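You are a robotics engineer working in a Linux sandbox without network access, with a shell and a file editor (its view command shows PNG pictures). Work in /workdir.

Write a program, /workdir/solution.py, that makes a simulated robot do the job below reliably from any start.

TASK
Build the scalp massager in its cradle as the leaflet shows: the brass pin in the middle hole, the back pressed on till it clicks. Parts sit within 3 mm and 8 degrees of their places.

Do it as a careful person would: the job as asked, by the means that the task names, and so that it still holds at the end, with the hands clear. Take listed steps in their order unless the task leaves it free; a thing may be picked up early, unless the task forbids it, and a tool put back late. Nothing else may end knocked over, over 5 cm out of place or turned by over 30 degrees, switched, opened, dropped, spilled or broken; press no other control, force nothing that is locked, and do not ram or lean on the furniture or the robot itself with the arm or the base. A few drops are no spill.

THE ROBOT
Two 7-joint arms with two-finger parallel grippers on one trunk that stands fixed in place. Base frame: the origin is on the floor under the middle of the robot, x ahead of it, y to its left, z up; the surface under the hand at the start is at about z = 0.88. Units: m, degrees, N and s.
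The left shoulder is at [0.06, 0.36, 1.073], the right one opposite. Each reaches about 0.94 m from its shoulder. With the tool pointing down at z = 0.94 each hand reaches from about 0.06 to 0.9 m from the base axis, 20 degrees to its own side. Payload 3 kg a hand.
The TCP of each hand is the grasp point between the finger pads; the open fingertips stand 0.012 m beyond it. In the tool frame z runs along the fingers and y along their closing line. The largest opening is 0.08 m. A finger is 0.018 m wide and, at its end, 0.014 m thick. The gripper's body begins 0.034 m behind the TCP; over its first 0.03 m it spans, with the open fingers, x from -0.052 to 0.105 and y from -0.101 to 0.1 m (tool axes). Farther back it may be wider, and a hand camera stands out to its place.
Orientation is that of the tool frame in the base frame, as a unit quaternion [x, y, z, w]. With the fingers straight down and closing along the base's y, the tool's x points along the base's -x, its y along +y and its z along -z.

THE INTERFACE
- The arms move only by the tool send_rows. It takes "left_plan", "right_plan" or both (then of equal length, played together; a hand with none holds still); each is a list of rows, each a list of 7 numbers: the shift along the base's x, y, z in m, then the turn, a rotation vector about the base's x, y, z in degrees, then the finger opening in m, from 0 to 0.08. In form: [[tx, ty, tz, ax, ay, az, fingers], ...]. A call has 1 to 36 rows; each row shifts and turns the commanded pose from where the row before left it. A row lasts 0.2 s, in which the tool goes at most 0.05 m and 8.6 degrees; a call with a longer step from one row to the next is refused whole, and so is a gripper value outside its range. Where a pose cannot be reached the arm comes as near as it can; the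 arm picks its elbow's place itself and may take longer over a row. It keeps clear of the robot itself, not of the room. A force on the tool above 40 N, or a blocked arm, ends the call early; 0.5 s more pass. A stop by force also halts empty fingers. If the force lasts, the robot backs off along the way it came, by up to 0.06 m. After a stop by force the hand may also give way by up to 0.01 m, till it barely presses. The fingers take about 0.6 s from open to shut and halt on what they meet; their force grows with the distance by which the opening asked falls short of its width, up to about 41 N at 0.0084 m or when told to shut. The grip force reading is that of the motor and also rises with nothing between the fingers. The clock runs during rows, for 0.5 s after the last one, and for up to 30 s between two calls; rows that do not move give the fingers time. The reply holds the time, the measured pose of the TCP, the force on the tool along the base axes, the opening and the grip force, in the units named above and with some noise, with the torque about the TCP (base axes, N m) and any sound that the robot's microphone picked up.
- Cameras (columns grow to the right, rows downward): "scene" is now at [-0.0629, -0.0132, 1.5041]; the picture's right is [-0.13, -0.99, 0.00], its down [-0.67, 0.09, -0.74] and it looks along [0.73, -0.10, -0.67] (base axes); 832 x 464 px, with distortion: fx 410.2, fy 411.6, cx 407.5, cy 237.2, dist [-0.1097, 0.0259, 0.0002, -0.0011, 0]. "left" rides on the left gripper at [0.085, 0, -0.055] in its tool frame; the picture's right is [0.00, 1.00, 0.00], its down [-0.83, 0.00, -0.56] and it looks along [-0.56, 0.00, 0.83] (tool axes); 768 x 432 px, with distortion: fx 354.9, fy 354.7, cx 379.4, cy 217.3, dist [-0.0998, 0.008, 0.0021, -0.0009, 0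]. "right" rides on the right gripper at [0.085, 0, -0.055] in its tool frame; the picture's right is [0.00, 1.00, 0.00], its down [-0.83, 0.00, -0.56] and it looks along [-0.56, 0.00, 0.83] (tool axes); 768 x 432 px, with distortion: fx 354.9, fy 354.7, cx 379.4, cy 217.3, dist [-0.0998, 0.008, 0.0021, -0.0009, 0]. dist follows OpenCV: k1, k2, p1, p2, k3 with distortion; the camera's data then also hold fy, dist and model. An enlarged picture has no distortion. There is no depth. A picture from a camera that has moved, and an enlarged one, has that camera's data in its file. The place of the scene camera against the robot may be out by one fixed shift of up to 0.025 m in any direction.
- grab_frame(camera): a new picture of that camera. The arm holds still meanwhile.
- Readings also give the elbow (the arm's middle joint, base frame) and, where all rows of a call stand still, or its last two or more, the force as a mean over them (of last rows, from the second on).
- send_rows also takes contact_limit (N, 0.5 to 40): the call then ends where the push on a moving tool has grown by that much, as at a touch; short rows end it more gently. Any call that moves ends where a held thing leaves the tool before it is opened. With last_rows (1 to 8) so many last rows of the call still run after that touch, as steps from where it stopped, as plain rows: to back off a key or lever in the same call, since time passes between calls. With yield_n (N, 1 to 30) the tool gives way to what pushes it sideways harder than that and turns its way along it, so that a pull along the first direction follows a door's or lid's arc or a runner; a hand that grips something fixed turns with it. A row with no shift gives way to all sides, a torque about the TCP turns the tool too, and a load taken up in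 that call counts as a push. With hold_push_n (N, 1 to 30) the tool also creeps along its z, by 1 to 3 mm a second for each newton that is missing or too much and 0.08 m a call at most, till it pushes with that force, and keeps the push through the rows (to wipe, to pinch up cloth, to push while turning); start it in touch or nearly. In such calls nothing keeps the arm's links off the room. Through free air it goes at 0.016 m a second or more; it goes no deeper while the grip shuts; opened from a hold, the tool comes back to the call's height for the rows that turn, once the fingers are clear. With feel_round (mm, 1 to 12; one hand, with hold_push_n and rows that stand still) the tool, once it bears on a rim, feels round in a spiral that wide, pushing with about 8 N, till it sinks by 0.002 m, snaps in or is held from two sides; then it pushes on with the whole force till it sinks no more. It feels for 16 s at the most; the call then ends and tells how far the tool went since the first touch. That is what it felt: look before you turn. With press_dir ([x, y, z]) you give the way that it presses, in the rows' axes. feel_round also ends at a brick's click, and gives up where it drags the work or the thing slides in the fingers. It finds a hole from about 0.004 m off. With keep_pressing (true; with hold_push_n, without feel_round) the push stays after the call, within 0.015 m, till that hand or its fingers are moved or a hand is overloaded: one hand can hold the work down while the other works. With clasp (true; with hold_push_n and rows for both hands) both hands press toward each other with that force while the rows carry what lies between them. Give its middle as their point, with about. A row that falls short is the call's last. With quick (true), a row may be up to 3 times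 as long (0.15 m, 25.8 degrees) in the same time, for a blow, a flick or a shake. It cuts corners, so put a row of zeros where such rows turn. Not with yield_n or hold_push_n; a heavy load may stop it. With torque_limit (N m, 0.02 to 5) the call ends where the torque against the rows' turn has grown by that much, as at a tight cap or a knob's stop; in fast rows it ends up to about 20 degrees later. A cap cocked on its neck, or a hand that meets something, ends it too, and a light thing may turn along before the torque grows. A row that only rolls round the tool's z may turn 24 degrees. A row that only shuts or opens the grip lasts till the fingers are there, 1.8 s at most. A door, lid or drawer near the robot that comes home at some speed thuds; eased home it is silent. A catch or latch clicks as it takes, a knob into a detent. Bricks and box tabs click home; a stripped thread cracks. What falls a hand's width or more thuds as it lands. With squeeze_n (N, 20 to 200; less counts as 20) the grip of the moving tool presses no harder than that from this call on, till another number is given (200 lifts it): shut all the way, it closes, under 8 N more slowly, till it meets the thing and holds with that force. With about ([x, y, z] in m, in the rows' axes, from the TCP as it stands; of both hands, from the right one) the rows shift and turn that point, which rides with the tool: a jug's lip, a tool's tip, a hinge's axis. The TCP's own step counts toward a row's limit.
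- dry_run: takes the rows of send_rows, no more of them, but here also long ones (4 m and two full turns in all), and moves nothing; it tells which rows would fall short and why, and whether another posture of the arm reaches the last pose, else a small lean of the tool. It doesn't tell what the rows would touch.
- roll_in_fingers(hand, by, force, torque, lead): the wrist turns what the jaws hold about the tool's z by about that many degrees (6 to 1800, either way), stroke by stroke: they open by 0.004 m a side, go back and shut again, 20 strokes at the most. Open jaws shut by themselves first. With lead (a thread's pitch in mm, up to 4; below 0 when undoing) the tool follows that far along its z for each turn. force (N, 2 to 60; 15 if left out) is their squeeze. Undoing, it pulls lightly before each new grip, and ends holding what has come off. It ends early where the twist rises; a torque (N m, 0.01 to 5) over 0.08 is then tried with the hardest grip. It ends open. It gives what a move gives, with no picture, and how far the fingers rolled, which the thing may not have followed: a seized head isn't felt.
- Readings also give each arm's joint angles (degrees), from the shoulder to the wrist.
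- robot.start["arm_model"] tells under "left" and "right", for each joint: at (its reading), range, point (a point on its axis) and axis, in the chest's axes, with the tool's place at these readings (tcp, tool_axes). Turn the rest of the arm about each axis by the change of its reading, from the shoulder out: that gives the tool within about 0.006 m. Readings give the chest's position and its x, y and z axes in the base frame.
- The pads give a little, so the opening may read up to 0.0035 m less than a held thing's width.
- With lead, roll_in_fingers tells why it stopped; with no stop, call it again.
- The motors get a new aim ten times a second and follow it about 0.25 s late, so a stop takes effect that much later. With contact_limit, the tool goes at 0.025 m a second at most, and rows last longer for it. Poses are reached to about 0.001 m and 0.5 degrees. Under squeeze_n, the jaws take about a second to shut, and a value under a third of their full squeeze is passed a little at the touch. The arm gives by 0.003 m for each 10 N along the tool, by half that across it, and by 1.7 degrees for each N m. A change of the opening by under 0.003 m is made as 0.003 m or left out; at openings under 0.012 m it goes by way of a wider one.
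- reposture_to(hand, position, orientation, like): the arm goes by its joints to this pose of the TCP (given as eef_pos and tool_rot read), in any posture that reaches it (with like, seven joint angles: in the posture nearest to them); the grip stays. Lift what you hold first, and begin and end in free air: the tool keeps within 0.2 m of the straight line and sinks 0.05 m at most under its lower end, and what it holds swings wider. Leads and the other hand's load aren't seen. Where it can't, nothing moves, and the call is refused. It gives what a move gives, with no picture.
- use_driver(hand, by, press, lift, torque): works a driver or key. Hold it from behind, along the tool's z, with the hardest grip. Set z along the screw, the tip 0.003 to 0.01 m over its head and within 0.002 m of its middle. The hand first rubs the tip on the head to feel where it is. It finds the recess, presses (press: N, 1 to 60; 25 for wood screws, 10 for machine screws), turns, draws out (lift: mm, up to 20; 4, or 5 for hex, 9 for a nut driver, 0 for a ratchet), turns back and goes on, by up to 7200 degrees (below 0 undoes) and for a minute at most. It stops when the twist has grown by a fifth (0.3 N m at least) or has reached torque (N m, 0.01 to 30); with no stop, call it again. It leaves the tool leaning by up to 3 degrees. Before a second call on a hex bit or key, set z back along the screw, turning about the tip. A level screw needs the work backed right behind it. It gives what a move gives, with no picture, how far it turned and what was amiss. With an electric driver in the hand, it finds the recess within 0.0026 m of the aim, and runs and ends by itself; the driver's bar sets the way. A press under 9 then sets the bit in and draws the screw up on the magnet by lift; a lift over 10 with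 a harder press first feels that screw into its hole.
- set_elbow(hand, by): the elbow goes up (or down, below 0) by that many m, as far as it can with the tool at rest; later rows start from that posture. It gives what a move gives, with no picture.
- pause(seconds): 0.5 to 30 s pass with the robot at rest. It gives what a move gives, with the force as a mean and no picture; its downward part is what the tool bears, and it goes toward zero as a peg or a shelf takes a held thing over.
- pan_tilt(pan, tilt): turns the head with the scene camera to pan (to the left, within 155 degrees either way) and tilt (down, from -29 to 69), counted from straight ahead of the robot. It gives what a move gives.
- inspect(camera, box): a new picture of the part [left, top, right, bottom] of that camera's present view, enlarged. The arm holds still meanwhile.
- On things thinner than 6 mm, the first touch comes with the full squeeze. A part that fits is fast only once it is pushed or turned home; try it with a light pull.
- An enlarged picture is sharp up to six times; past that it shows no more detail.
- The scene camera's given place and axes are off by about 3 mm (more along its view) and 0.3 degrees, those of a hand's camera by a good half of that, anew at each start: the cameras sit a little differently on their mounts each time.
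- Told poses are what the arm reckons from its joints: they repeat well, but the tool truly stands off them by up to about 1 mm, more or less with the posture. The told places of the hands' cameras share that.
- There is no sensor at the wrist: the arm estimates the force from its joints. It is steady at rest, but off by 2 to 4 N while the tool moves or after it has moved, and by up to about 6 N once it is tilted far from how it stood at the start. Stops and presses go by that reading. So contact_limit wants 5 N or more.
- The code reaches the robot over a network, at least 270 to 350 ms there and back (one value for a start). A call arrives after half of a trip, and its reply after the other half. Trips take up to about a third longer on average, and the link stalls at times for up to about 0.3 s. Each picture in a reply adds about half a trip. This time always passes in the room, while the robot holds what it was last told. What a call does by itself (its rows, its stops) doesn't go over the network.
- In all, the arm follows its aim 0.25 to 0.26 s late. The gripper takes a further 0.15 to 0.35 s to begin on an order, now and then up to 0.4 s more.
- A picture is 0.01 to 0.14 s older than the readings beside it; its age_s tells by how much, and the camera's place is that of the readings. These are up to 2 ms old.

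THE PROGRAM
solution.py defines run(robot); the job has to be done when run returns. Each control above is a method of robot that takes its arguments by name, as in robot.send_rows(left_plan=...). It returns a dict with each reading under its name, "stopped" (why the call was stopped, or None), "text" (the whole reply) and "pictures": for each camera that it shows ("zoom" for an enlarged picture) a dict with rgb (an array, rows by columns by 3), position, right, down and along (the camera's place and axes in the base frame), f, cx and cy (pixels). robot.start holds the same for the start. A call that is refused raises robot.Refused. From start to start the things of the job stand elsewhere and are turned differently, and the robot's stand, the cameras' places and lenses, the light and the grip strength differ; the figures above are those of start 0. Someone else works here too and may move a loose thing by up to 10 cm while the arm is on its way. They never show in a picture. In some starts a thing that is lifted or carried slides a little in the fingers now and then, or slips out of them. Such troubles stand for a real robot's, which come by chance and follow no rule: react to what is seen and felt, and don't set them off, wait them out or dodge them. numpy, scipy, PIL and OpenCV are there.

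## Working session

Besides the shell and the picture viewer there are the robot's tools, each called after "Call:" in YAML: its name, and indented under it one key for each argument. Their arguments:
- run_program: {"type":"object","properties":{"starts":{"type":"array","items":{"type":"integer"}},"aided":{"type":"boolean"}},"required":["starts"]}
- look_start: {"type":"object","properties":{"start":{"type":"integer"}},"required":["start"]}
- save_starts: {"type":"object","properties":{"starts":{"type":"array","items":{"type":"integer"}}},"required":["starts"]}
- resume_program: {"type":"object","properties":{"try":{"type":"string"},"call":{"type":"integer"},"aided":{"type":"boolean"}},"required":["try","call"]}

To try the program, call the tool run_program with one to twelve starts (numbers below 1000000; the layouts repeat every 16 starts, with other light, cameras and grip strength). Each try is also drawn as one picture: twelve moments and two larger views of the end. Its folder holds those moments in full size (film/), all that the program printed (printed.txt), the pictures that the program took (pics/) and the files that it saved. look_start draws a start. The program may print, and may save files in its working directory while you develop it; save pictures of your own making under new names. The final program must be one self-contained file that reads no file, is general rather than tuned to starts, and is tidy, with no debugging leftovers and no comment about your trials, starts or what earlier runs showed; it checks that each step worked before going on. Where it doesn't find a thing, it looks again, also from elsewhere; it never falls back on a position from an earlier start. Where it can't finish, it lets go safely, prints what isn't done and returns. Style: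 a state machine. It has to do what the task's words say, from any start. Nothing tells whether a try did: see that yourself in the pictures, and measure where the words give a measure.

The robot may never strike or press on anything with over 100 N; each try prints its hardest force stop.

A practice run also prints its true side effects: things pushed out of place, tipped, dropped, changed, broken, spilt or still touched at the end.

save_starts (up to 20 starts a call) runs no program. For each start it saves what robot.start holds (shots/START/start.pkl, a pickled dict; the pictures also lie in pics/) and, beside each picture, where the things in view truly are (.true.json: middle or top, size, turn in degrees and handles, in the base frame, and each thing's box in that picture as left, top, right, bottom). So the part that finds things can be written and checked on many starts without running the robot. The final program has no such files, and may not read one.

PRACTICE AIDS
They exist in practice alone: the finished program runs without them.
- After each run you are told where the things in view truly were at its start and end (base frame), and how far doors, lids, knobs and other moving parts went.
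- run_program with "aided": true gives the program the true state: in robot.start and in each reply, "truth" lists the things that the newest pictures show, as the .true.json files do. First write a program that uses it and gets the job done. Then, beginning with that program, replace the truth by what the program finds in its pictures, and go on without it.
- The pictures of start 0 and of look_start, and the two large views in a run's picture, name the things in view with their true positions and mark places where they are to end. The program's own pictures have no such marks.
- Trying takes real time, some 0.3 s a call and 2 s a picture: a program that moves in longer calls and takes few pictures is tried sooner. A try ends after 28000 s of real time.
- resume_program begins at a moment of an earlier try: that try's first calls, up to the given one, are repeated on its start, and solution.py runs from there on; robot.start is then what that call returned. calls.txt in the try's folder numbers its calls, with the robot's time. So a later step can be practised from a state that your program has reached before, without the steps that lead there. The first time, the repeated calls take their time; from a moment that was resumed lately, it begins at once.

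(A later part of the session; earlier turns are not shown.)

```bash
cd /workdir && ls && ls runs && ls runs/012_start12 && cat runs/012_start12/log.txt | head -200
```

```text
dev
pics
runs
shots
solution.py
start0
002_start7
004_start7
005_start7
006_start12
007_start12
008_start12
009_start12
010_start1
010_start4
011_start0
011_start2
011_start3
011_start5
011_start6
011_start7
011_start8
011_start9
012_start12
calls.txt
film
film.png
log.txt
pics
printed.txt
solution.py
0 0 > find_board
8.4 5 > survey
31.0 15 back 2325 [0.68, 0.68]
31.0 15 pressure disc 12060 [0.87, 0.87]
31.0 15 brass pin usual 0.69
31.0 15 wooden pin usual 0.92
31.0 15 wooden pin usual 0.86
31.0 15 wooden pin usual 0.85
31.0 15 wooden pin usual 0.85
31.0 15 wooden pin usual 0.84
31.0 15 wooden pin 211 [0.9, 0.23, 0.03, 0.16, 0.88, 0.38]
31.0 15 board [685.6  46.  892.1] camera [-1.  -0.3  0.4] 9
31.0 15 > choose
31.0 15 take brass pin [-30. 110.  18.] set_in [-173.   -0.   -0.] 25 5.6 [   1.   24.   20.  109.  -11.   49. -147.]
31.0 15 > pick
42.1 17 hover 0.68 [-0.2 -0.   0. ] lag [-0.4  0.1  0.3]
49.5 19 down 0.0 lag [-0.4  0.1 -0.1] [-0.7 -1.5  2.1]
50.7 20 width 0.0131
54.1 21 > set_in
58.3 23 held 0.71 [-0.2  0.3 -0.7] [-0.4 -0.2 -0.7]
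60.7 24 set [-170.    0.   -1.] 10.1 [   8.   32.   24.   84.  -14.   67. -135.] lag [-0.8  0.2 -0.2]
65.1 25 in 0.0 lag [-0.4 -0.1 -0. ] [-1.6 -1.8 -0.2]
65.1 26    TRUE part-est [-0.1 -0.9  0.3] tilt 1 head-est [-0.6 -1.  -0.3] -90.0 est part-seat [-0.6  0.  20. ]
65.1 26 > release
74.8 31 view shift [ 0.2  0.2 -0.3]
74.8 31 head [ 0.3  0.  31.7] 29.5
74.8 31   brass pin 0.57 [-0.1 -0.2 -0.1]
74.8 31 > choose
74.8 31 take wooden pin [ 30. 110.  22.] set_in [-165.   -0.   -1.] 25 5.4 [   1.   34.   20.   93.  -14.   56. -139.]
74.8 31 > pick
80.2 33 hover 0.51 [-0.2 -0.2  0. ] lag [-0.6 -0.2  0.1]
87.6 35 down 0.0 lag [-0.4  0.1 -0.3] [ 1.  -0.4 -0.1]
89.0 36 width 0.0131
92.4 37 > set_in
95.8 39 held 0.82 [0.5 0.7 0.2] [ 0.5 -0.3  0.2]
98.2 40 set [-160.   -0.   -1.] 5.2 [   9.   35.   22.   79.  -15.   70. -127.] lag [-0.1 -0.   0.5]
102.6 41 in 0.0 lag [-0.4  0.1 -0.3] [ 0.2 -1.6  2.5]
102.6 42    TRUE part-est [-0.5 -1.   0.6] tilt 1 head-est [-0.9 -1.1 -0.2] -90.0 est part-seat [-0.3  0.1 30.7]
102.6 42 > release
112.4 47 view shift [ 0.2  0.1 -0.2]
112.4 47 head [ 0.3  0.  31.7] 30.5
112.4 47   brass pin 0.54 [-0.2 -0.2 -0. ]
112.4 47   wooden pin 0.52 [-0.4 -0.4  0. ]
112.4 47 > choose
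112.4 47 take wooden pin [-90. 110.  21.] set_in [-148.   -0.   -0.] 25 5.4 [   1.   15.   21.  121.   -8.   45. -122.]
112.4 47 > pick
117.9 49 hover 0.41 [-0.7 -0.6  0. ] lag [-1.   0.6  0.4]
125.3 51 down 0.0 lag [-0.4  0.1  0.1] [-0.6 -0.9  1.5]
126.7 52 width 0.0133
130.1 53 > set_in
133.8 55 held 0.85 [ 0.7  0.1 -0.1] [ 0.5 -0.5 -0. ]
136.1 56 set [-150.    0.   -1.] 5.6 [   7.   29.   22.   87.  -12.   66. -118.] lag [-0.8  0.   0.3]
140.6 57 in 0.0 lag [-0.6 -0.1  0.7] [ 0.5 -1.2  1.7]
140.6 58    TRUE part-est [-0.2 -0.9  0.6] tilt 1 head-est [-0.9 -1.1 -0.2] -90.0 est part-seat [-0.5 -0.1 31.7]
140.6 58 > release
150.7 63 view shift [ 0.2  0.2 -0.3]
150.7 63 head [ 0.3  0.1 31.7] 29.5
150.7 63   brass pin 0.54 [-0.2 -0.1 -0. ]
150.7 63   wooden pin 0.66 [-0.5 -0.1  0. ]
150.7 63   wooden pin 0.68 [-0.3 -0.2  0.1]
150.7 63 > choose
150.7 63 take wooden pin [ 30. 165.  22.] set_in [-115.   -1.    0.] 25 5.6 [  4.  30.  11.  97.  -8.  53. -97.]
150.7 63 > pick
156.6 65 hover 0.74 [-0.  -0.1  0. ] lag [-0.1  0.4 -0.1]
163.9 67 down 0.0 lag [-0.4  0.6  0.3] [-1.1 -2.1  2.5]
165.3 68 width 0.0132
168.7 69 > set_in
171.7 70    !! stopped in row 12 (left hand): the held thing left the tool; the commanded pose is now the measured one None
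171.7 70 PRINT Setback: the left arm was stopped on its way (stopped in row 12 (left hand): the held thing left the tool; the commanded pose is now the measured one)
171.7 70 > recover
171.7 70 > survey
196.6 81 back 2317 [0.68, 0.69]
196.6 81 pressure disc 11945 [0.86, 0.86]
196.6 81 brass pin usual 0.8
196.6 81 wooden pin usual 0.81
196.6 81 wooden pin usual 0.85
196.6 81 wooden pin usual 0.84
196.6 81 wooden pin usual 0.87
196.6 81 wooden pin 189 [0.93, 0.38, 0.02, 0.17, 0.88, 0.37]
196.6 81 wooden pin 196 [0.34, 0.82]
196.6 81 board [685.5  46.1 892. ] camera [-0.9 -0.5  0.5] 9
196.6 81 > choose
196.6 81 take wooden pin [-30. 165.  22.] set_in [-118.   -1.    0.] 25 5.6 [  3.  21.  12. 112.  -7.  47. -99.]
196.6 81 > pick
211.0 83 hover 0.63 [ 0.  -0.2  0. ] lag [ 0.   0.7 -0.6]
218.4 85 down 0.0 lag [-0.4  0.8 -0.5] [-0.8 -1.5  1.8]
219.8 86 width 0.0134
223.2 87 > set_in
227.1 89 held 0.81 [-0.2  0.6 -0.3] [-0.   0.1 -0.3]
228.8 90 set [-120.   -0.   -1.] 5.0 [ 13.  26.  16.  92.  -8.  64. -89.] lag [-0.5  0.7 -1.1]
233.3 91 in 0.0 lag [-0.2  0.9 -1.1] [ 0.  -0.3  2.8]
233.3 92    TRUE part-est [-0.7 -0.7  0.4] tilt 1 head-est [-0.7 -1.1 -0.2] -90.0 est part-seat [-0.1  0.7 30. ]
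233.3 92 > release
243.0 97 view shift [-0.  -0.1  0.1]
243.0 97 head [ 0.3  0.  31.7] 30.0
243.0 97   brass pin 0.53 [-0.2 -0.1 -0.1]
243.0 97   wooden pin 0.51 [-0.1 -0.1 -0. ]
243.0 97   wooden pin 0.72 [-0.2 -0.3 -0. ]
243.0 97   wooden pin 0.66 [ 0.1 -0.4  0. ]
243.0 97 > choose
243.0 97 take wooden pin [ 90. 165.  22.] set_in [-131.   -0.    0.] 25 5.6 [   1.   41.   14.   79.  -11.   61. -114.]
243.0 97 > pick
248.8 99 hover 0.58 [-0.1 -0.2  0. ] lag [-0.2  0.5 -0.8]
256.2 101 down 0.0 lag [-0.4  0.9 -0.7] [-0.3 -1.3  3.1]
257.6 102 width 0.0133
261.0 103 > set_in
265.1 105 held 0.81 [0.3 0.5 0. ] [ 0.1 -0.3  0. ]
267.4 106 set [-130.    0.   -1.] 4.8 [ 14.  29.  18.  88. -10.  66. -96.] lag [-0.3  0.9 -0.8]
271.8 107 in 0.0 lag [-0.8  0.5 -0.7] [-0.3 -1.1  1.8]
271.8 108    TRUE part-est [-0.3 -1.7  0. ] tilt 0 head-est [-0.9 -1.2 -0.2] -90.0 est part-seat [-0.7  0.7 30.3]
271.8 108 > release
281.6 113 view shift [0.2 0.1 0. ]
281.6 113 head [ 0.3  0.1 31.7] 30.5
281.6 113   brass pin 0.56 [-0.2 -0.1 -0. ]
281.6 113   wooden pin 0.51 [-0.1 -0.2  0. ]
281.6 113   wooden pin 0.74 [-0.1 -0.5 -0. ]
281.6 113   wooden pin 0.52 [ 0.1 -0.3 -0. ]
281.6 113   wooden pin 0.62 [ 0.1 -0.3  0.1]
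281.6 113 > choose
281.6 113 take wooden pin [-130.  158.    5.] set_in [-110.  -51.    0.] 25 5.4 [ 29.  18.   5. 124. -56.  68. -39.]
281.6 113 > pick
287.1 115 hover 0.9 [ 0.3 -0.3  0. ] lag [-0.3  0.7 -1. ]
294.4 117 down 0.0 lag [ 0.   0.6 -1.1] [-2.5 -0.3  2.3]
295.9 118 width 0.0131
299.3 119 > set_in
304.7 121 held 0.87 [ 1.9  0.2 -1.6] [-0.8  0.5  0.2]
307.1 122 set [-90.  35.   0.] 4.8 [  6.  26.  19.  98.  34.  47. -89.] lag [-0.3  0.4 -0.5]
311.5 123 in 0.0 lag [ 0.1  0.6 -0.8] [0.3 2.  1.4]
311.5 124    TRUE part-est [-0.1 -0.7  0.5] tilt 3 head-est [-0.9 -1.2 -0.2] -90.0 est part-seat [-0.   0.6 27.7]
311.5 124 > release
322.1 129 view shift [0.  0.1 0.8]
322.1 129 head [ 0.2 -0.1 31.7] 30.5
322.1 129   brass pin 0.75 [-0.4 -0.  -0. ]
322.1 129   wooden pin 0.73 [-0.6 -0.2 -0. ]
322.1 129   wooden pin 0.77 [-0.3 -0.4 -0. ]
322.1 129   wooden pin 0.63 [ 0.2 -0.3 -0. ]
322.1 129   wooden pin 0.67 [-0.1  0.   0.1]
322.1 129   wooden pin 0.79 [-0.  -0.   0.2]
322.1 129 > choose
322.1 129 take wooden pin [-31.  86.   5.] lay_down [100.  -0.   0.] 54 3.6 [ 41.  28. -22. 107.  14.  47. 112.]
322.1 129 > pick
334.9 132 hover 0.88 [-0.1  0.4  0. ] lag [-1.2 -0.1 -0. ]
342.2 134 down 0.0 lag [-0.9 -0.5  0.1] [-0.5  1.   2.1]
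344.3 135 width 0.0431
347.8 136 > lay_down
356.4 137    !! stopped in row 36 (left hand): the held thing left the tool; the commanded pose is now the measured one None
356.4 137 PRINT Setback: the left arm was stopped on its way (stopped in row 36 (left hand): the held thing left the tool; the commanded pose is now the measured one)
356.4 137 > recover
356.4 137 > survey
380.9 148 back 2316 [0.69, 0.69]
380.9 148 pressure disc 11870 [0.87, 0.87]
380.9 148 brass pin usual 0.79
380.9 148 wooden pin usual 0.81
380.9 148 wooden pin usual 0.85
380.9 148 wooden pin usual 0.79
380.9 148 wooden pin usual 0.83
380.9 148 wooden pin usual 0.85
380.9 148 wooden pin 191 [0.82, 0.53, 0.0, 0.04, 0.83, 0.37]
380.9 148 board [685.7  46.1 892. ] camera [-0.6 -0.5  0.6] 9
380.9 148 > choose
380.9 148 take wooden pin [-77.  -1.   6.] lay_down [-114.  -36.    0.] 18 4.7 [ 28.  33.  13.  99. -45.  69. -49.]
380.9 148 > pick
396.9 150 hover 0.84 [-0.  -0.4  0. ] lag [ 0.7  1.1 -0.9]
404.3 152 down 0.0 lag [ 0.4  0.  -0.8] [-1.7 -1.1  1.5]
405.7 153 width 0.0068
409.1 154 > lay_down
419.7 157 held 0.4 [ 0.7  0.  -2.2] [-1.  -0.1  0.3]
419.7 157 held again 0.79 [-1.8  0.1 -1.1] [-0.6 -0.  -3.1]
425.5 159 held 0.83 [ 0.  -0.1  0.1] [ 0.  -0.2  0.1]
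431.5 161 laid 0.0 [-100.  -80.   16.] [ 67. -34.  -0.]
436.1 163 > survey
460.6 174 back 2328 [0.7, 0.69]
460.6 174 pressure disc 11849 [0.88, 0.88]
460.6 174 brass pin usual 0.77
460.6 174 wooden pin usual 0.78
460.6 174 wooden pin usual 0.85
460.6 174 wooden pin usual 0.77
460.6 174 wooden pin usual 0.82
460.6 174 wooden pin usual 0.85
460.6 174 wooden pin 203 [0.33, 0.88]
460.6 174 board [685.7  46.1 892. ] camera [-0.7 -0.5  0.7] 9
460.6 174 > choose
460.6 174 take wooden pin [-100.  -87.    6.] set_in [-110.  -52.    0.] 25 5.6 [ 38.  51.  20.  71. -55.  98. -42.]
460.6 174 > pick
474.1 176 hover 0.86 [-0.1  0.3 -0. ] lag [ 0.3  1.9 -2.2]
481.4 178 down 0.0 lag [ 0.2  1.6 -2.2] [-1.6 -1.1  2.9]
482.9 179 width 0.0132
486.3 180 > set_in
486.3 180 > lay_down
491.2 182 held 0.88 [-0.6  0.5  0.1] [ 0.1  0.3 -0.3]
497.8 184 laid 0.0 [-80. -40.  17.] [-112.  -49.   -0.]
502.6 186 > survey
528.6 197 back 2330 [0.7, 0.7]
528.6 197 pressure disc 11902 [0.87, 0.87]
528.6 197 brass pin usual 0.78
528.6 197 wooden pin usual 0.8
528.6 197 wooden pin usual 0.85
528.6 197 wooden pin usual 0.8
528.6 197 wooden pin usual 0.79
528.6 197 wooden pin usual 0.85
```

```bash
cd /workdir && cat dev/mk.sh && wc -l dev/src/*.py dev/probe.py && cat dev/src/00_head.py dev/src/10_shapes.py dev/src/20_hand.py
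```

```text
#!/bin/bash
cd /workdir && cat dev/src/*.py dev/probe.py > solution.py && python3 -c "import solution" && python3 -m pyflakes solution.py 2>/dev/null | head
   95 dev/src/00_head.py
  203 dev/src/10_shapes.py
  218 dev/src/20_hand.py
  175 dev/src/30_view.py
  298 dev/src/40_find.py
  214 dev/src/50_plan.py
  409 dev/src/60_job.py
   29 dev/probe.py
 1641 total
"""Builds the scalp massager in its cradle: brass pin, six wooden pins, pressure disc, back.

The parts are found with the hand cameras, by colour first and then by fitting their known shapes
to the edges in the pictures. Every grasp is chosen by checking a model of the hand against the
things around the part. A state machine (class Job) takes the leaflet's steps in their order and
looks at the result of each one before it goes on.
"""
import functools
import heapq
import itertools
from collections import namedtuple

import cv2
import numpy as np
from scipy import ndimage
from scipy.spatial import cKDTree
from scipy.spatial.transform import Rotation

MM = 0.001
UP = np.array([0.0, 0.0, 1.0])
TOOL_DOWN = np.diag([-1.0, 1.0, -1.0])
COUNTER_HEIGHT = 0.88

Pose = namedtuple("Pose", "p R")


def LOG(*words):
    print(*words)


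class Setback(Exception):
    """A step did not go as planned; the job looks around and carries on from what it sees."""


# ---------------------------------------------------------------------------------- geometry

def unit(v):
    return v / np.linalg.norm(v, axis=-1, keepdims=True)


def spin(vector):
    return Rotation.from_rotvec(vector).as_matrix()


def spin_of(matrix):
    return Rotation.from_matrix(matrix).as_rotvec()


def yaw(degrees):
    return spin(np.multiply.outer(np.radians(degrees), UP))


def attitude(heading, tilt=0.0, roll=0.0):
    """Tool axes. The camera looks along the heading; a positive tilt leans the fingers that way."""
    angles = np.stack(np.broadcast_arrays(heading, roll, np.negative(tilt)), -1)
    return Rotation.from_euler("ZXY", angles, degrees=True).as_matrix() @ TOOL_DOWN


def attitude_angles(R):
    heading, roll, pitch = Rotation.from_matrix(R @ TOOL_DOWN).as_euler("ZXY", degrees=True)
    return np.array([heading, -pitch, roll])


def turn_onto(a, b):
    """The shortest rotation that takes the direction a to the direction b."""
    normal = np.cross(a, b)
    sine = np.linalg.norm(normal)
    if sine < 1e-9:
        normal, sine = unit(np.cross(a, [0.6, 0.8, 0.0])), 1.0
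        return spin(normal * (np.pi if a @ b < 0 else 0.0))
    return spin(normal / sine * np.arctan2(sine, a @ b))


def angle_between(a, b):
    return np.degrees(np.arccos(np.clip(a @ b, -1.0, 1.0)))


def direction(heading, elevation=0.0):
    h, e = np.broadcast_arrays(np.radians(heading), np.radians(elevation))
    return np.stack([np.cos(h) * np.cos(e), np.sin(h) * np.cos(e), np.sin(e)], -1)


def heading_of(v):
    return np.degrees(np.arctan2(v[1], v[0]))


def combinations(*values):
    """One array per argument; together they hold every combination of the values."""
    return [grid.ravel() for grid in np.meshgrid(*values, indexing="ij")]


def raised(pose, height):
    return Pose(pose.p + height * UP, pose.R)


# ---------------------------------------------------------------------------------- the parts

class Shape:
    """A turned part. The outline runs from the foot to the top, as (radius, height) in mm."""
    CELL = 0.2 * MM
    BORDER = 12 * MM

    def __init__(self, name, outline, creases=()):
        self.name = name
        self.outline = np.array(outline, float) * MM
        self.creases = set(creases)
        self.radius, self.length = self.outline.max(0)
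        step = unit(np.diff(self.outline, axis=0))
        self.normals = np.column_stack([step[:, 1], -step[:, 0]])
        self.field = self._distance_field()

    def _distance_field(self):
        size = np.ceil((self.outline.max(0) + [self.BORDER, 2 * self.BORDER]) / self.CELL).astype(int)
        spots = np.moveaxis(np.indices(size), 0, -1) * self.CELL - [0, self.BORDER]
        nearest = np.full(size, np.inf)
        inside = np.zeros(size, bool)
        for a, b in zip(self.outline, self.outline[1:]):
            share = np.clip((spots - a) @ (b - a) / ((b - a) @ (b - a)), 0, 1)
            nearest = np.minimum(nearest, np.linalg.norm(spots - a - share[..., None] * (b - a), axis=-1))
            if a[1] != b[1]:
                crossing = a[0] + (spots[..., 1] - a[1]) * (b[0] - a[0]) / (b[1] - a[1])
                inside ^= ((a[1] > spots[..., 1]) != (b[1] > spots[..., 1])) & (spots[..., 0] < crossing)
        return np.where(inside, -nearest, nearest).astype(np.float32)

    def distance(self, radius, height):
        row = np.minimum(radius / self.CELL + 0.5, self.field.shape[0] - 1).astype(int)
        column = np.clip((height + self.BORDER) / self.CELL + 0.5, 0, self.field.shape[1] - 1).astype(int)
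        return self.field[row, column]


def pin_shape(name, length):
    neck = length - 10
    return Shape(name, [(0, 0), (2.1, 0.6), (3.6, 4), (4.5, neck - 11), (4.5, neck), (7, neck),
                        (7, length - 1), (6, length), (0, length)], creases=(5, 6))


WOOD = pin_shape("wooden pin", 44)
BRASS = pin_shape("brass pin", 38)
DISC = Shape("pressure disc", [(0, 0), (34, 0), (35, 1), (35, 5), (5.8, 5), (5.8, 18), (5, 19), (0, 19)], creases=(3, 5))
BACK = Shape("back", [(0, 0), (34, 0), (36, 3), (36, 8), (40, 8), (40, 11), (30, 17.5), (12.3, 21), (12.3, 31),
                      (16.6, 37), (18, 48), (13, 53.4), (0, 54)], creases=(5,))
HEAD = Shape("head", [(0, 0), (40, 0), (40, 31), (37, 31), (36, 8), (0, 8)], creases=(2, 3))
CRADLE = Shape("cradle", [(36, 0), (49, 0), (49, 41), (42, 41), (36, 36), (36, 0)], creases=(2, 3))
STAND = Shape("stand", [(5, 0), (14, 0), (14, 21), (5, 21), (5, 0)], creases=(2, 3))
PINS = (BRASS, WOOD)

BOARD_HALF = np.array([150, 210]) * MM
BOARD_THICKNESS = 12 * MM
STAND_PLACES = np.array([(-90, 110), (-30, 110), (30, 110), (-90, 165), (-30, 165), (30, 165), (90, 165)]) * MM
HEAD_LIFT = 32 * MM
HEAD_FLOOR = 8 * MM
HOLE_CIRCLE = 24 * MM
HOLE_RADIUS = 4.6 * MM
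PIN_HEAD = 10 * MM
DISC_PLATE = 5 * MM


class Body:
    """A turned part at a place: its foot and the direction from there to its top."""

    def __init__(self, shape, foot, axis=UP):
        self.shape = shape
        self.foot = np.array(foot, float)
        self.axis = unit(np.array(axis, float))

    def at(self, height):
        return self.foot + np.multiply.outer(height, self.axis)

    @property
    def middle(self):
        return self.at(self.shape.length / 2)

    @property
    def top(self):
        return self.at(self.shape.length)

    def moved(self, shift, turn=np.eye(3)):
        """The body turned about its middle and shifted."""
        axis = turn @ self.axis
        return Body(self.shape, self.middle + shift - axis * self.shape.length / 2, axis)

    def into(self, pose):
        return Body(self.shape, (self.foot - pose.p) @ pose.R, self.axis @ pose.R)

    def out_of(self, pose):
        return Body(self.shape, pose.p + pose.R @ self.foot, pose.R @ self.axis)

    def bounds(self):
        spread = self.shape.radius * np.sqrt(np.maximum(1 - self.axis ** 2, 0))
        return np.minimum(self.foot, self.top) - spread, np.maximum(self.foot, self.top) + spread

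    def distance(self, points):
        offset = points - self.foot
        height = offset @ self.axis
        radius = np.sqrt(np.maximum(np.einsum("...i,...i", offset, offset) - height ** 2, 0))
        return self.shape.distance(radius, height)

    def skin(self, spacing=2 * MM):
        """Points on the surface."""
        outline = self.shape.outline
        rings = np.vstack([np.linspace(a, b, int(np.linalg.norm(b - a) / spacing) + 2)
                           for a, b in zip(outline, outline[1:])])
        around = direction(np.arange(0, 360, 22.5)) @ turn_onto(UP, self.axis).T
        return (self.at(rings[:, 1])[:, None] + rings[:, :1, None] * around).reshape(-1, 3)

    def edges(self, eye):
        """Points and tangents of the outline and the creases that face an eye."""
        shape = self.shape
        eye_height = (eye - self.foot) @ self.axis
        sideways = eye - self.at(eye_height)
        eye_radius = np.linalg.norm(sideways)
        toward = sideways / eye_radius
        across = np.cross(self.axis, toward)
        points, tangents = [], []
        for i, ((r, h), (r2, h2), (nr, nh)) in enumerate(zip(shape.outline, shape.outline[1:], shape.normals)):
            cosine = (r + nh / nr * (h - eye_height)) / eye_radius if nr > 1e-6 else 2.0
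            if abs(cosine) < 1:
                count = max(1, int(np.hypot(r2 - r, h2 - h) / (1.5 * MM)))
                share = (np.arange(count)[:, None] + 0.5) / count
                for side in (1, -1):
                    out = cosine * toward + side * np.sqrt(1 - cosine ** 2) * across
                    run = (r2 - r) * out + (h2 - h) * self.axis
                    points.append(self.at(h) + r * out + share * run)
                    tangents.append(np.tile(unit(run), (count, 1)))
            mr, mh = shape.normals[i - 1]
            if i == 0 or mr * nh - mh * nr < 0:
                continue
            angle = np.linspace(0, 2 * np.pi, int(np.clip(4000 * r, 16, 90)), endpoint=False)
            facing = sum(a * (eye_radius * np.cos(angle) - r) + b * (eye_height - h) > 0
                         for a, b in ((mr, mh), (nr, nh)))
            angle = angle[(facing == 1) | ((facing == 2) & (i in shape.creases))]
            out = np.outer(np.cos(angle), toward) + np.outer(np.sin(angle), across)
            points.append(self.at(h) + r * out)
            tangents.append(np.cross(self.axis, out))
        return np.vstack(points), np.vstack(tangents)


class Board:
    """The parts board: the middle of its top face and its heading."""

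    def __init__(self, middle, heading):
        self.middle = np.array(middle, float)
        self.heading = heading
        self.R = yaw(heading)
        self.cradle = Body(CRADLE, self.middle)
        self.stands = [Body(STAND, self.place(*spot)) for spot in STAND_PLACES]
        self.landmarks = [self, self.cradle, *self.stands]
        self.height = self.middle[2]
        self.counter = self.height - BOARD_THICKNESS

    def place(self, x, y, z=0.0):
        return self.middle + np.stack(np.broadcast_arrays(x, y, z), -1) @ self.R.T

    def local(self, points):
        return (points - self.middle) @ self.R

    def outside(self, points):
        """How far points lie beyond the board's rim, seen from above."""
        return (np.abs(self.local(points)[..., :2]) - BOARD_HALF).max(-1)

    def ground(self, points):
        return np.where(self.outside(points) < 0, self.height, self.counter)

    def bounds(self):
        spread = np.append(np.abs(self.R[:2, :2]) @ BOARD_HALF, 0)
        return self.middle - spread - BOARD_THICKNESS * UP, self.middle + spread

    def distance(self, points):
        return np.maximum(self.outside(points), points[..., 2] - self.height)

    def edges(self, eye):
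        """Points and tangents of the rim, except where the eye also sees the board's side."""
        corners = self.place(*(BOARD_HALF * [(1, 1), (-1, 1), (-1, -1), (1, -1), (1, 1)]).T)
        points, tangents = [np.zeros((0, 3))], [np.zeros((0, 3))]
        for a, b in zip(corners, corners[1:]):
            if not 0 < np.cross(unit(b - a), UP) @ unit(eye - (a + b) / 2) < 0.3:
                points.append(np.linspace(a, b, 40)[1:-1])
                tangents.append(np.tile(unit(b - a), (38, 1)))
        return np.vstack(points), np.vstack(tangents)


def distance_to(things, points, limit=Shape.BORDER):
    """The distance from each point to the nearest of the things, up to a limit."""
    flat = points.reshape(-1, 3)
    result = np.full(len(flat), limit)
    low, high = flat.min(0, initial=np.inf), flat.max(0, initial=-np.inf)
    columns = np.ascontiguousarray(flat.T)
    for thing in things:
        first, last = thing.bounds()
        first, last = first - limit, last + limit
        if (first > high).any() or (last < low).any():
            continue
        near = np.flatnonzero((columns[2] < last[2]) & (columns[1] > first[1]) & (columns[1] < last[1])
                              & (columns[0] > first[0]) & (columns[0] < last[0]))
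        result[near] = np.minimum(result[near], thing.distance(flat[near]))
    return result.reshape(points.shape[:-1])


# ---------------------------------------------------------------------------------- the hand

CAMERA_PLACE = np.array([0.085, 0.0, -0.055])
CAMERA_LOOK = unit(np.array([-0.5625, 0.0, 0.8268]))
CAMERA_AXES = np.array([[0.0, 1.0, 0.0], np.cross(CAMERA_LOOK, [0.0, 1.0, 0.0]), CAMERA_LOOK])
PAD_HALF_WIDTH = 9 * MM
PAD_END = 12 * MM


def block(first, second):
    """The eight corners of a tapered block between two rectangles (x0, x1, y0, y1, z), in mm."""
    return np.array([[[(x, y, z) for y in (y0, y1)] for x in (x0, x1)]
                     for x0, x1, y0, y1, z in (first, second)], float) * MM


def block_skin(corners, spacing):
    spans = [np.linalg.norm(np.diff(corners, axis=k), axis=-1).max() for k in range(3)]
    shares = combinations(*(np.linspace(0, 1, int(span / spacing) + 2) for span in spans))
    shares = np.array(shares)[:, np.isin(shares, (0.0, 1.0)).any(0)]
    return np.einsum("in,jn,kn,ijkl->nl", *(np.stack([1 - s, s]) for s in shares), corners)


FINGER_BLOCKS = [block((-9, 9, 0, 14, 12), (-9, 9, 0, 14, -5)),
                 block((-9, 9, 6, 14.5, -5), (-10, 10, 16, 25.5, -23)),
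                 block((-10, 10, 10, 25.5, -23), (-10.5, 10.5, 10, 25.5, -35))]
PALM_BLOCKS = [block((-16, 16, -96, 96, -34), (-18.5, 18.5, -105, 105, -48)),
               block((-18.5, 18.5, -105, 105, -48), (-26, 26, -105, 105, -100)),
               block((-52, -20, -16, 16, -43), (-52, -20, -16, 16, -81)),
               block((89, 93, -13, 13, -46), (72, 109, -13, 13, -64)),
               block((72, 109, -13, 13, -64), (80, 96, -13, 13, -83)),
               block((74, 80, -6, 6, -64), (22, 36, -6, 6, -93)),
               block((-45, 45, -45, 45, -100), (-60, 60, -60, 60, -150))]


class HandPoints:
    """Points on the hand, for checking it against the things around."""

    def __init__(self, finger_spacings, palm_spacings):
        finger = np.vstack([block_skin(b, s * MM) for b, s in zip(FINGER_BLOCKS, finger_spacings)])
        palm = np.vstack([block_skin(b, s * MM) for b, s in zip(PALM_BLOCKS, palm_spacings)])
        self.points = np.vstack([finger, finger * [1, -1, 1], palm])
        self.side = np.repeat([0.5, -0.5, 0.0], [len(finger), len(finger), len(palm)])

    def placed(self, p, R, opening):
        """The points in the room; the arguments may hold many poses."""
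        points = self.points @ np.swapaxes(R, -1, -2) + p[..., None, :]
        return points + np.multiply.outer(opening, self.side)[..., None] * R[..., None, :, 1]


FINE_HAND = HandPoints((2.2, 3, 4), (4, 14, 5, 5, 8, 8, 30))
ROUGH_HAND = HandPoints((7.5, 15, 30), (15, 300, 20, 30, 60, 60, 300))


class Kinematics:
    """The arm's joints, and the posture that it takes when it follows a path of the tool."""
    ELBOW, WRIST = 3, 5

    def __init__(self, model, chest):
        self.rest = np.radians(model["at"])
        self.limits = np.radians(model["range"])
        self.pivots = np.array(model["point"]) + chest
        self.axes = unit(np.array(model["axis"], float))
        self.tool = Pose(np.array(model["tcp"]) + chest, Rotation.from_matrix(np.transpose(model["tool_axes"])).as_matrix())
        self.shoulder = self.pivots[0]
        to_tool = (self.tool.p - self.pivots[self.WRIST]) @ self.tool.R
        self.tool_length, self.tool_offset = to_tool[2], np.hypot(*to_tool[:2])
        self.length = sum(np.linalg.norm(self.pivots[self.ELBOW] - self.pivots[k]) for k in (0, self.WRIST))

    def forward(self, joints):
        R, shift = np.eye(3), np.zeros(3)
        pivots, axes = np.empty((7, 3)), np.empty((7, 3))
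        for i, turn in enumerate(spin(self.axes * (joints - self.rest)[:, None])):
            pivots[i], axes[i] = R @ self.pivots[i] + shift, R @ self.axes[i]
            R = R @ turn
            shift = pivots[i] - R @ self.pivots[i]
        return Pose(R @ self.tool.p + shift, R @ self.tool.R), pivots, axes

    def spare_reach(self, p, R):
        """How much farther the wrist could be from the shoulder; the arguments may hold many poses."""
        offset = p - self.tool_length * R[..., 2] - self.shoulder
        along = (offset * R[..., 2]).sum(-1)
        across = np.sqrt(np.maximum((offset ** 2).sum(-1) - along ** 2, 0))
        return self.length - np.hypot(along, across - self.tool_offset)

    def follow(self, joints, path):
        """The joint angles at each pose of a path, or None where the arm cannot follow it."""
        postures = []
        for goal in path:
            before = joints
            for _ in range(6):
                tool, pivots, axes = self.forward(joints)
                error = np.append(goal.p - tool.p, spin_of(goal.R @ tool.R.T))
                if np.abs(error).max() < 1.5 * MM:
                    break
                J = np.vstack([np.cross(axes, tool.p - pivots).T, axes.T])
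                joints = joints + J.T @ np.linalg.solve(J @ J.T + 1e-5 * np.eye(6), error)
            else:
                return None
            spare = np.minimum(joints - self.limits[:, 0], self.limits[:, 1] - joints).min()
            if spare < np.radians(4) or np.abs(joints - before).max() > np.radians(28):
                return None
            postures.append(joints)
        return np.array(postures)


def line(start, goal, windings=0, stride=0.035, swing=7.0):
    """Poses from start to goal that set off and arrive gently; windings adds full turns of heading."""
    first, last = attitude_angles(start.R), attitude_angles(goal.R)
    change = last - first
    change[0] = (change[0] + 180) % 360 - 180 + 360 * windings
    turning = np.hypot(abs(change[0]) + 0.5 * abs(change[2]), abs(change[1]) + 0.5 * abs(change[2]))
    steps = max(np.linalg.norm(goal.p - start.p) / stride, turning / swing)
    if steps < 0.1:
        return [goal]
    count = int(steps) + 3
    speeds = np.minimum(np.minimum(np.arange(count) + 1, count - np.arange(count)), 3.0)
    speeds = np.append(speeds, 1.0) if count < 4 else np.insert(speeds, count // 2, 3.0)
    shares = np.cumsum(speeds) / speeds.sum()
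    turns = attitude(*(first + np.outer(shares, change)).T)
    return [Pose(start.p + s * (goal.p - start.p), R) for s, R in zip(shares, turns)]


def in_short_steps(start, path):
    """The path with poses put in where a step would be too long for a row."""
    poses = []
    for before, after in zip([start, *path], path):
        shift, turn = after.p - before.p, spin_of(after.R @ before.R.T)
        count = int(max(np.linalg.norm(shift) / 0.048, np.degrees(np.linalg.norm(turn)) / 8.3)) + 1
        poses += [Pose(before.p + shift * k / count, spin(turn * k / count) @ before.R) for k in range(1, count + 1)]
    return poses


class Arm:
    """One arm: what it was last told, what it reads, and its hand camera."""
    ROWS_PER_CALL = 36

    def __init__(self, robot, side, readings):
        self.robot, self.side, self.readings = robot, side, readings
        self.kinematics = Kinematics(robot.start["arm_model"][side], robot.start["chest position"])
        self.lens = robot.start["pictures"][side]
        self.camera_error = np.zeros((2, 3))
        self.board_colour = np.zeros(3, np.float32)
        self.aim = self.pose
        self.opening = min(self.width, 0.08)
        self.heard = ""

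    @property
    def pose(self):
        return Pose(np.array(self.readings[self.side + "_eef_pos"], float),
                    Rotation.from_quat(self.readings[self.side + "_tool_rot"]).as_matrix())

    @property
    def joints(self):
        return np.radians(self.readings[self.side + "_joint angles"])

    @property
    def width(self):
        return self.readings[self.side + "_grip_width"]

    @property
    def force(self):
        return np.array(self.readings[self.side + "_ft_force"], float)

    def send(self, path, **options):
        """Runs along a path. Returns why the arm was stopped, or None."""
        path = in_short_steps(self.aim, path)
        for first in range(0, len(path), self.ROWS_PER_CALL):
            rows = []
            for pose in path[first:first + self.ROWS_PER_CALL]:
                turn = np.degrees(spin_of(pose.R @ self.aim.R.T))
                rows.append([float(v) for v in (*(pose.p - self.aim.p), *turn, self.opening)])
                self.aim = pose
            reply = self.robot.send_rows(**{self.side + "_plan": rows}, **options)
            self.readings.update(reply)
            self.heard += str(reply.get("heard") or "")
            if reply["stopped"]:
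                self.aim = self.pose
                return reply["stopped"]
        return None

    def go(self, path):
        """Runs along a path through free air and comes to rest."""
        stop = self.send([*path, path[-1]])
        if stop:
            raise Setback(f"the {self.side} arm was stopped on its way ({stop})")

    def creep(self, goal, careful, limit=6.0):
        """Goes straight to a goal, slowest over the last stretch, and stops at a touch. Returns what is left."""
        way = goal.p - self.aim.p
        length = np.linalg.norm(way)
        left = np.append(np.arange(careful, length, 4 * MM)[::-1], np.arange(0, min(careful, length), 1.5 * MM)[::-1])
        stop = self.send([Pose(goal.p - way * rest / length, goal.R) for rest in left] + [goal], contact_limit=limit)
        return max(unit(way) @ (goal.p - self.pose.p), 0.0) if stop else 0.0

    def holds(self, held):
        low, high = grip_widths(held)
        return low < self.width < high

    def set_fingers(self, opening, **options):
        self.opening = float(np.clip(opening, 0.0, 0.08))
        self.send([self.aim], **options)

    def picture(self, points=None):
        """A picture of the hand camera; with points, enlarged so that it just holds them."""
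        if points is None:
            return View(self.robot.grab_frame(camera=self.side)["pictures"][self.side], self)
        right, down, along = CAMERA_AXES @ self.pose.R.T
        whole = View(dict(self.lens, position=self.pose.p + self.pose.R @ CAMERA_PLACE,
                          right=right, down=down, along=along), self)
        pixels = whole.project(points)
        size = np.array(whole.size, float)
        low, high = np.clip(pixels.min(0), 0, size), np.clip(pixels.max(0), 0, size)
        half = size / 2 * np.clip(((high - low) / size).max(), 0.18, 1.0)
        middle = np.clip((low + high) / 2, half, size - half)
        box = [int(v) for v in (*(middle - half), *(middle + half))]
        return View(self.robot.inspect(camera=self.side, box=box)["pictures"]["zoom"], self)
```

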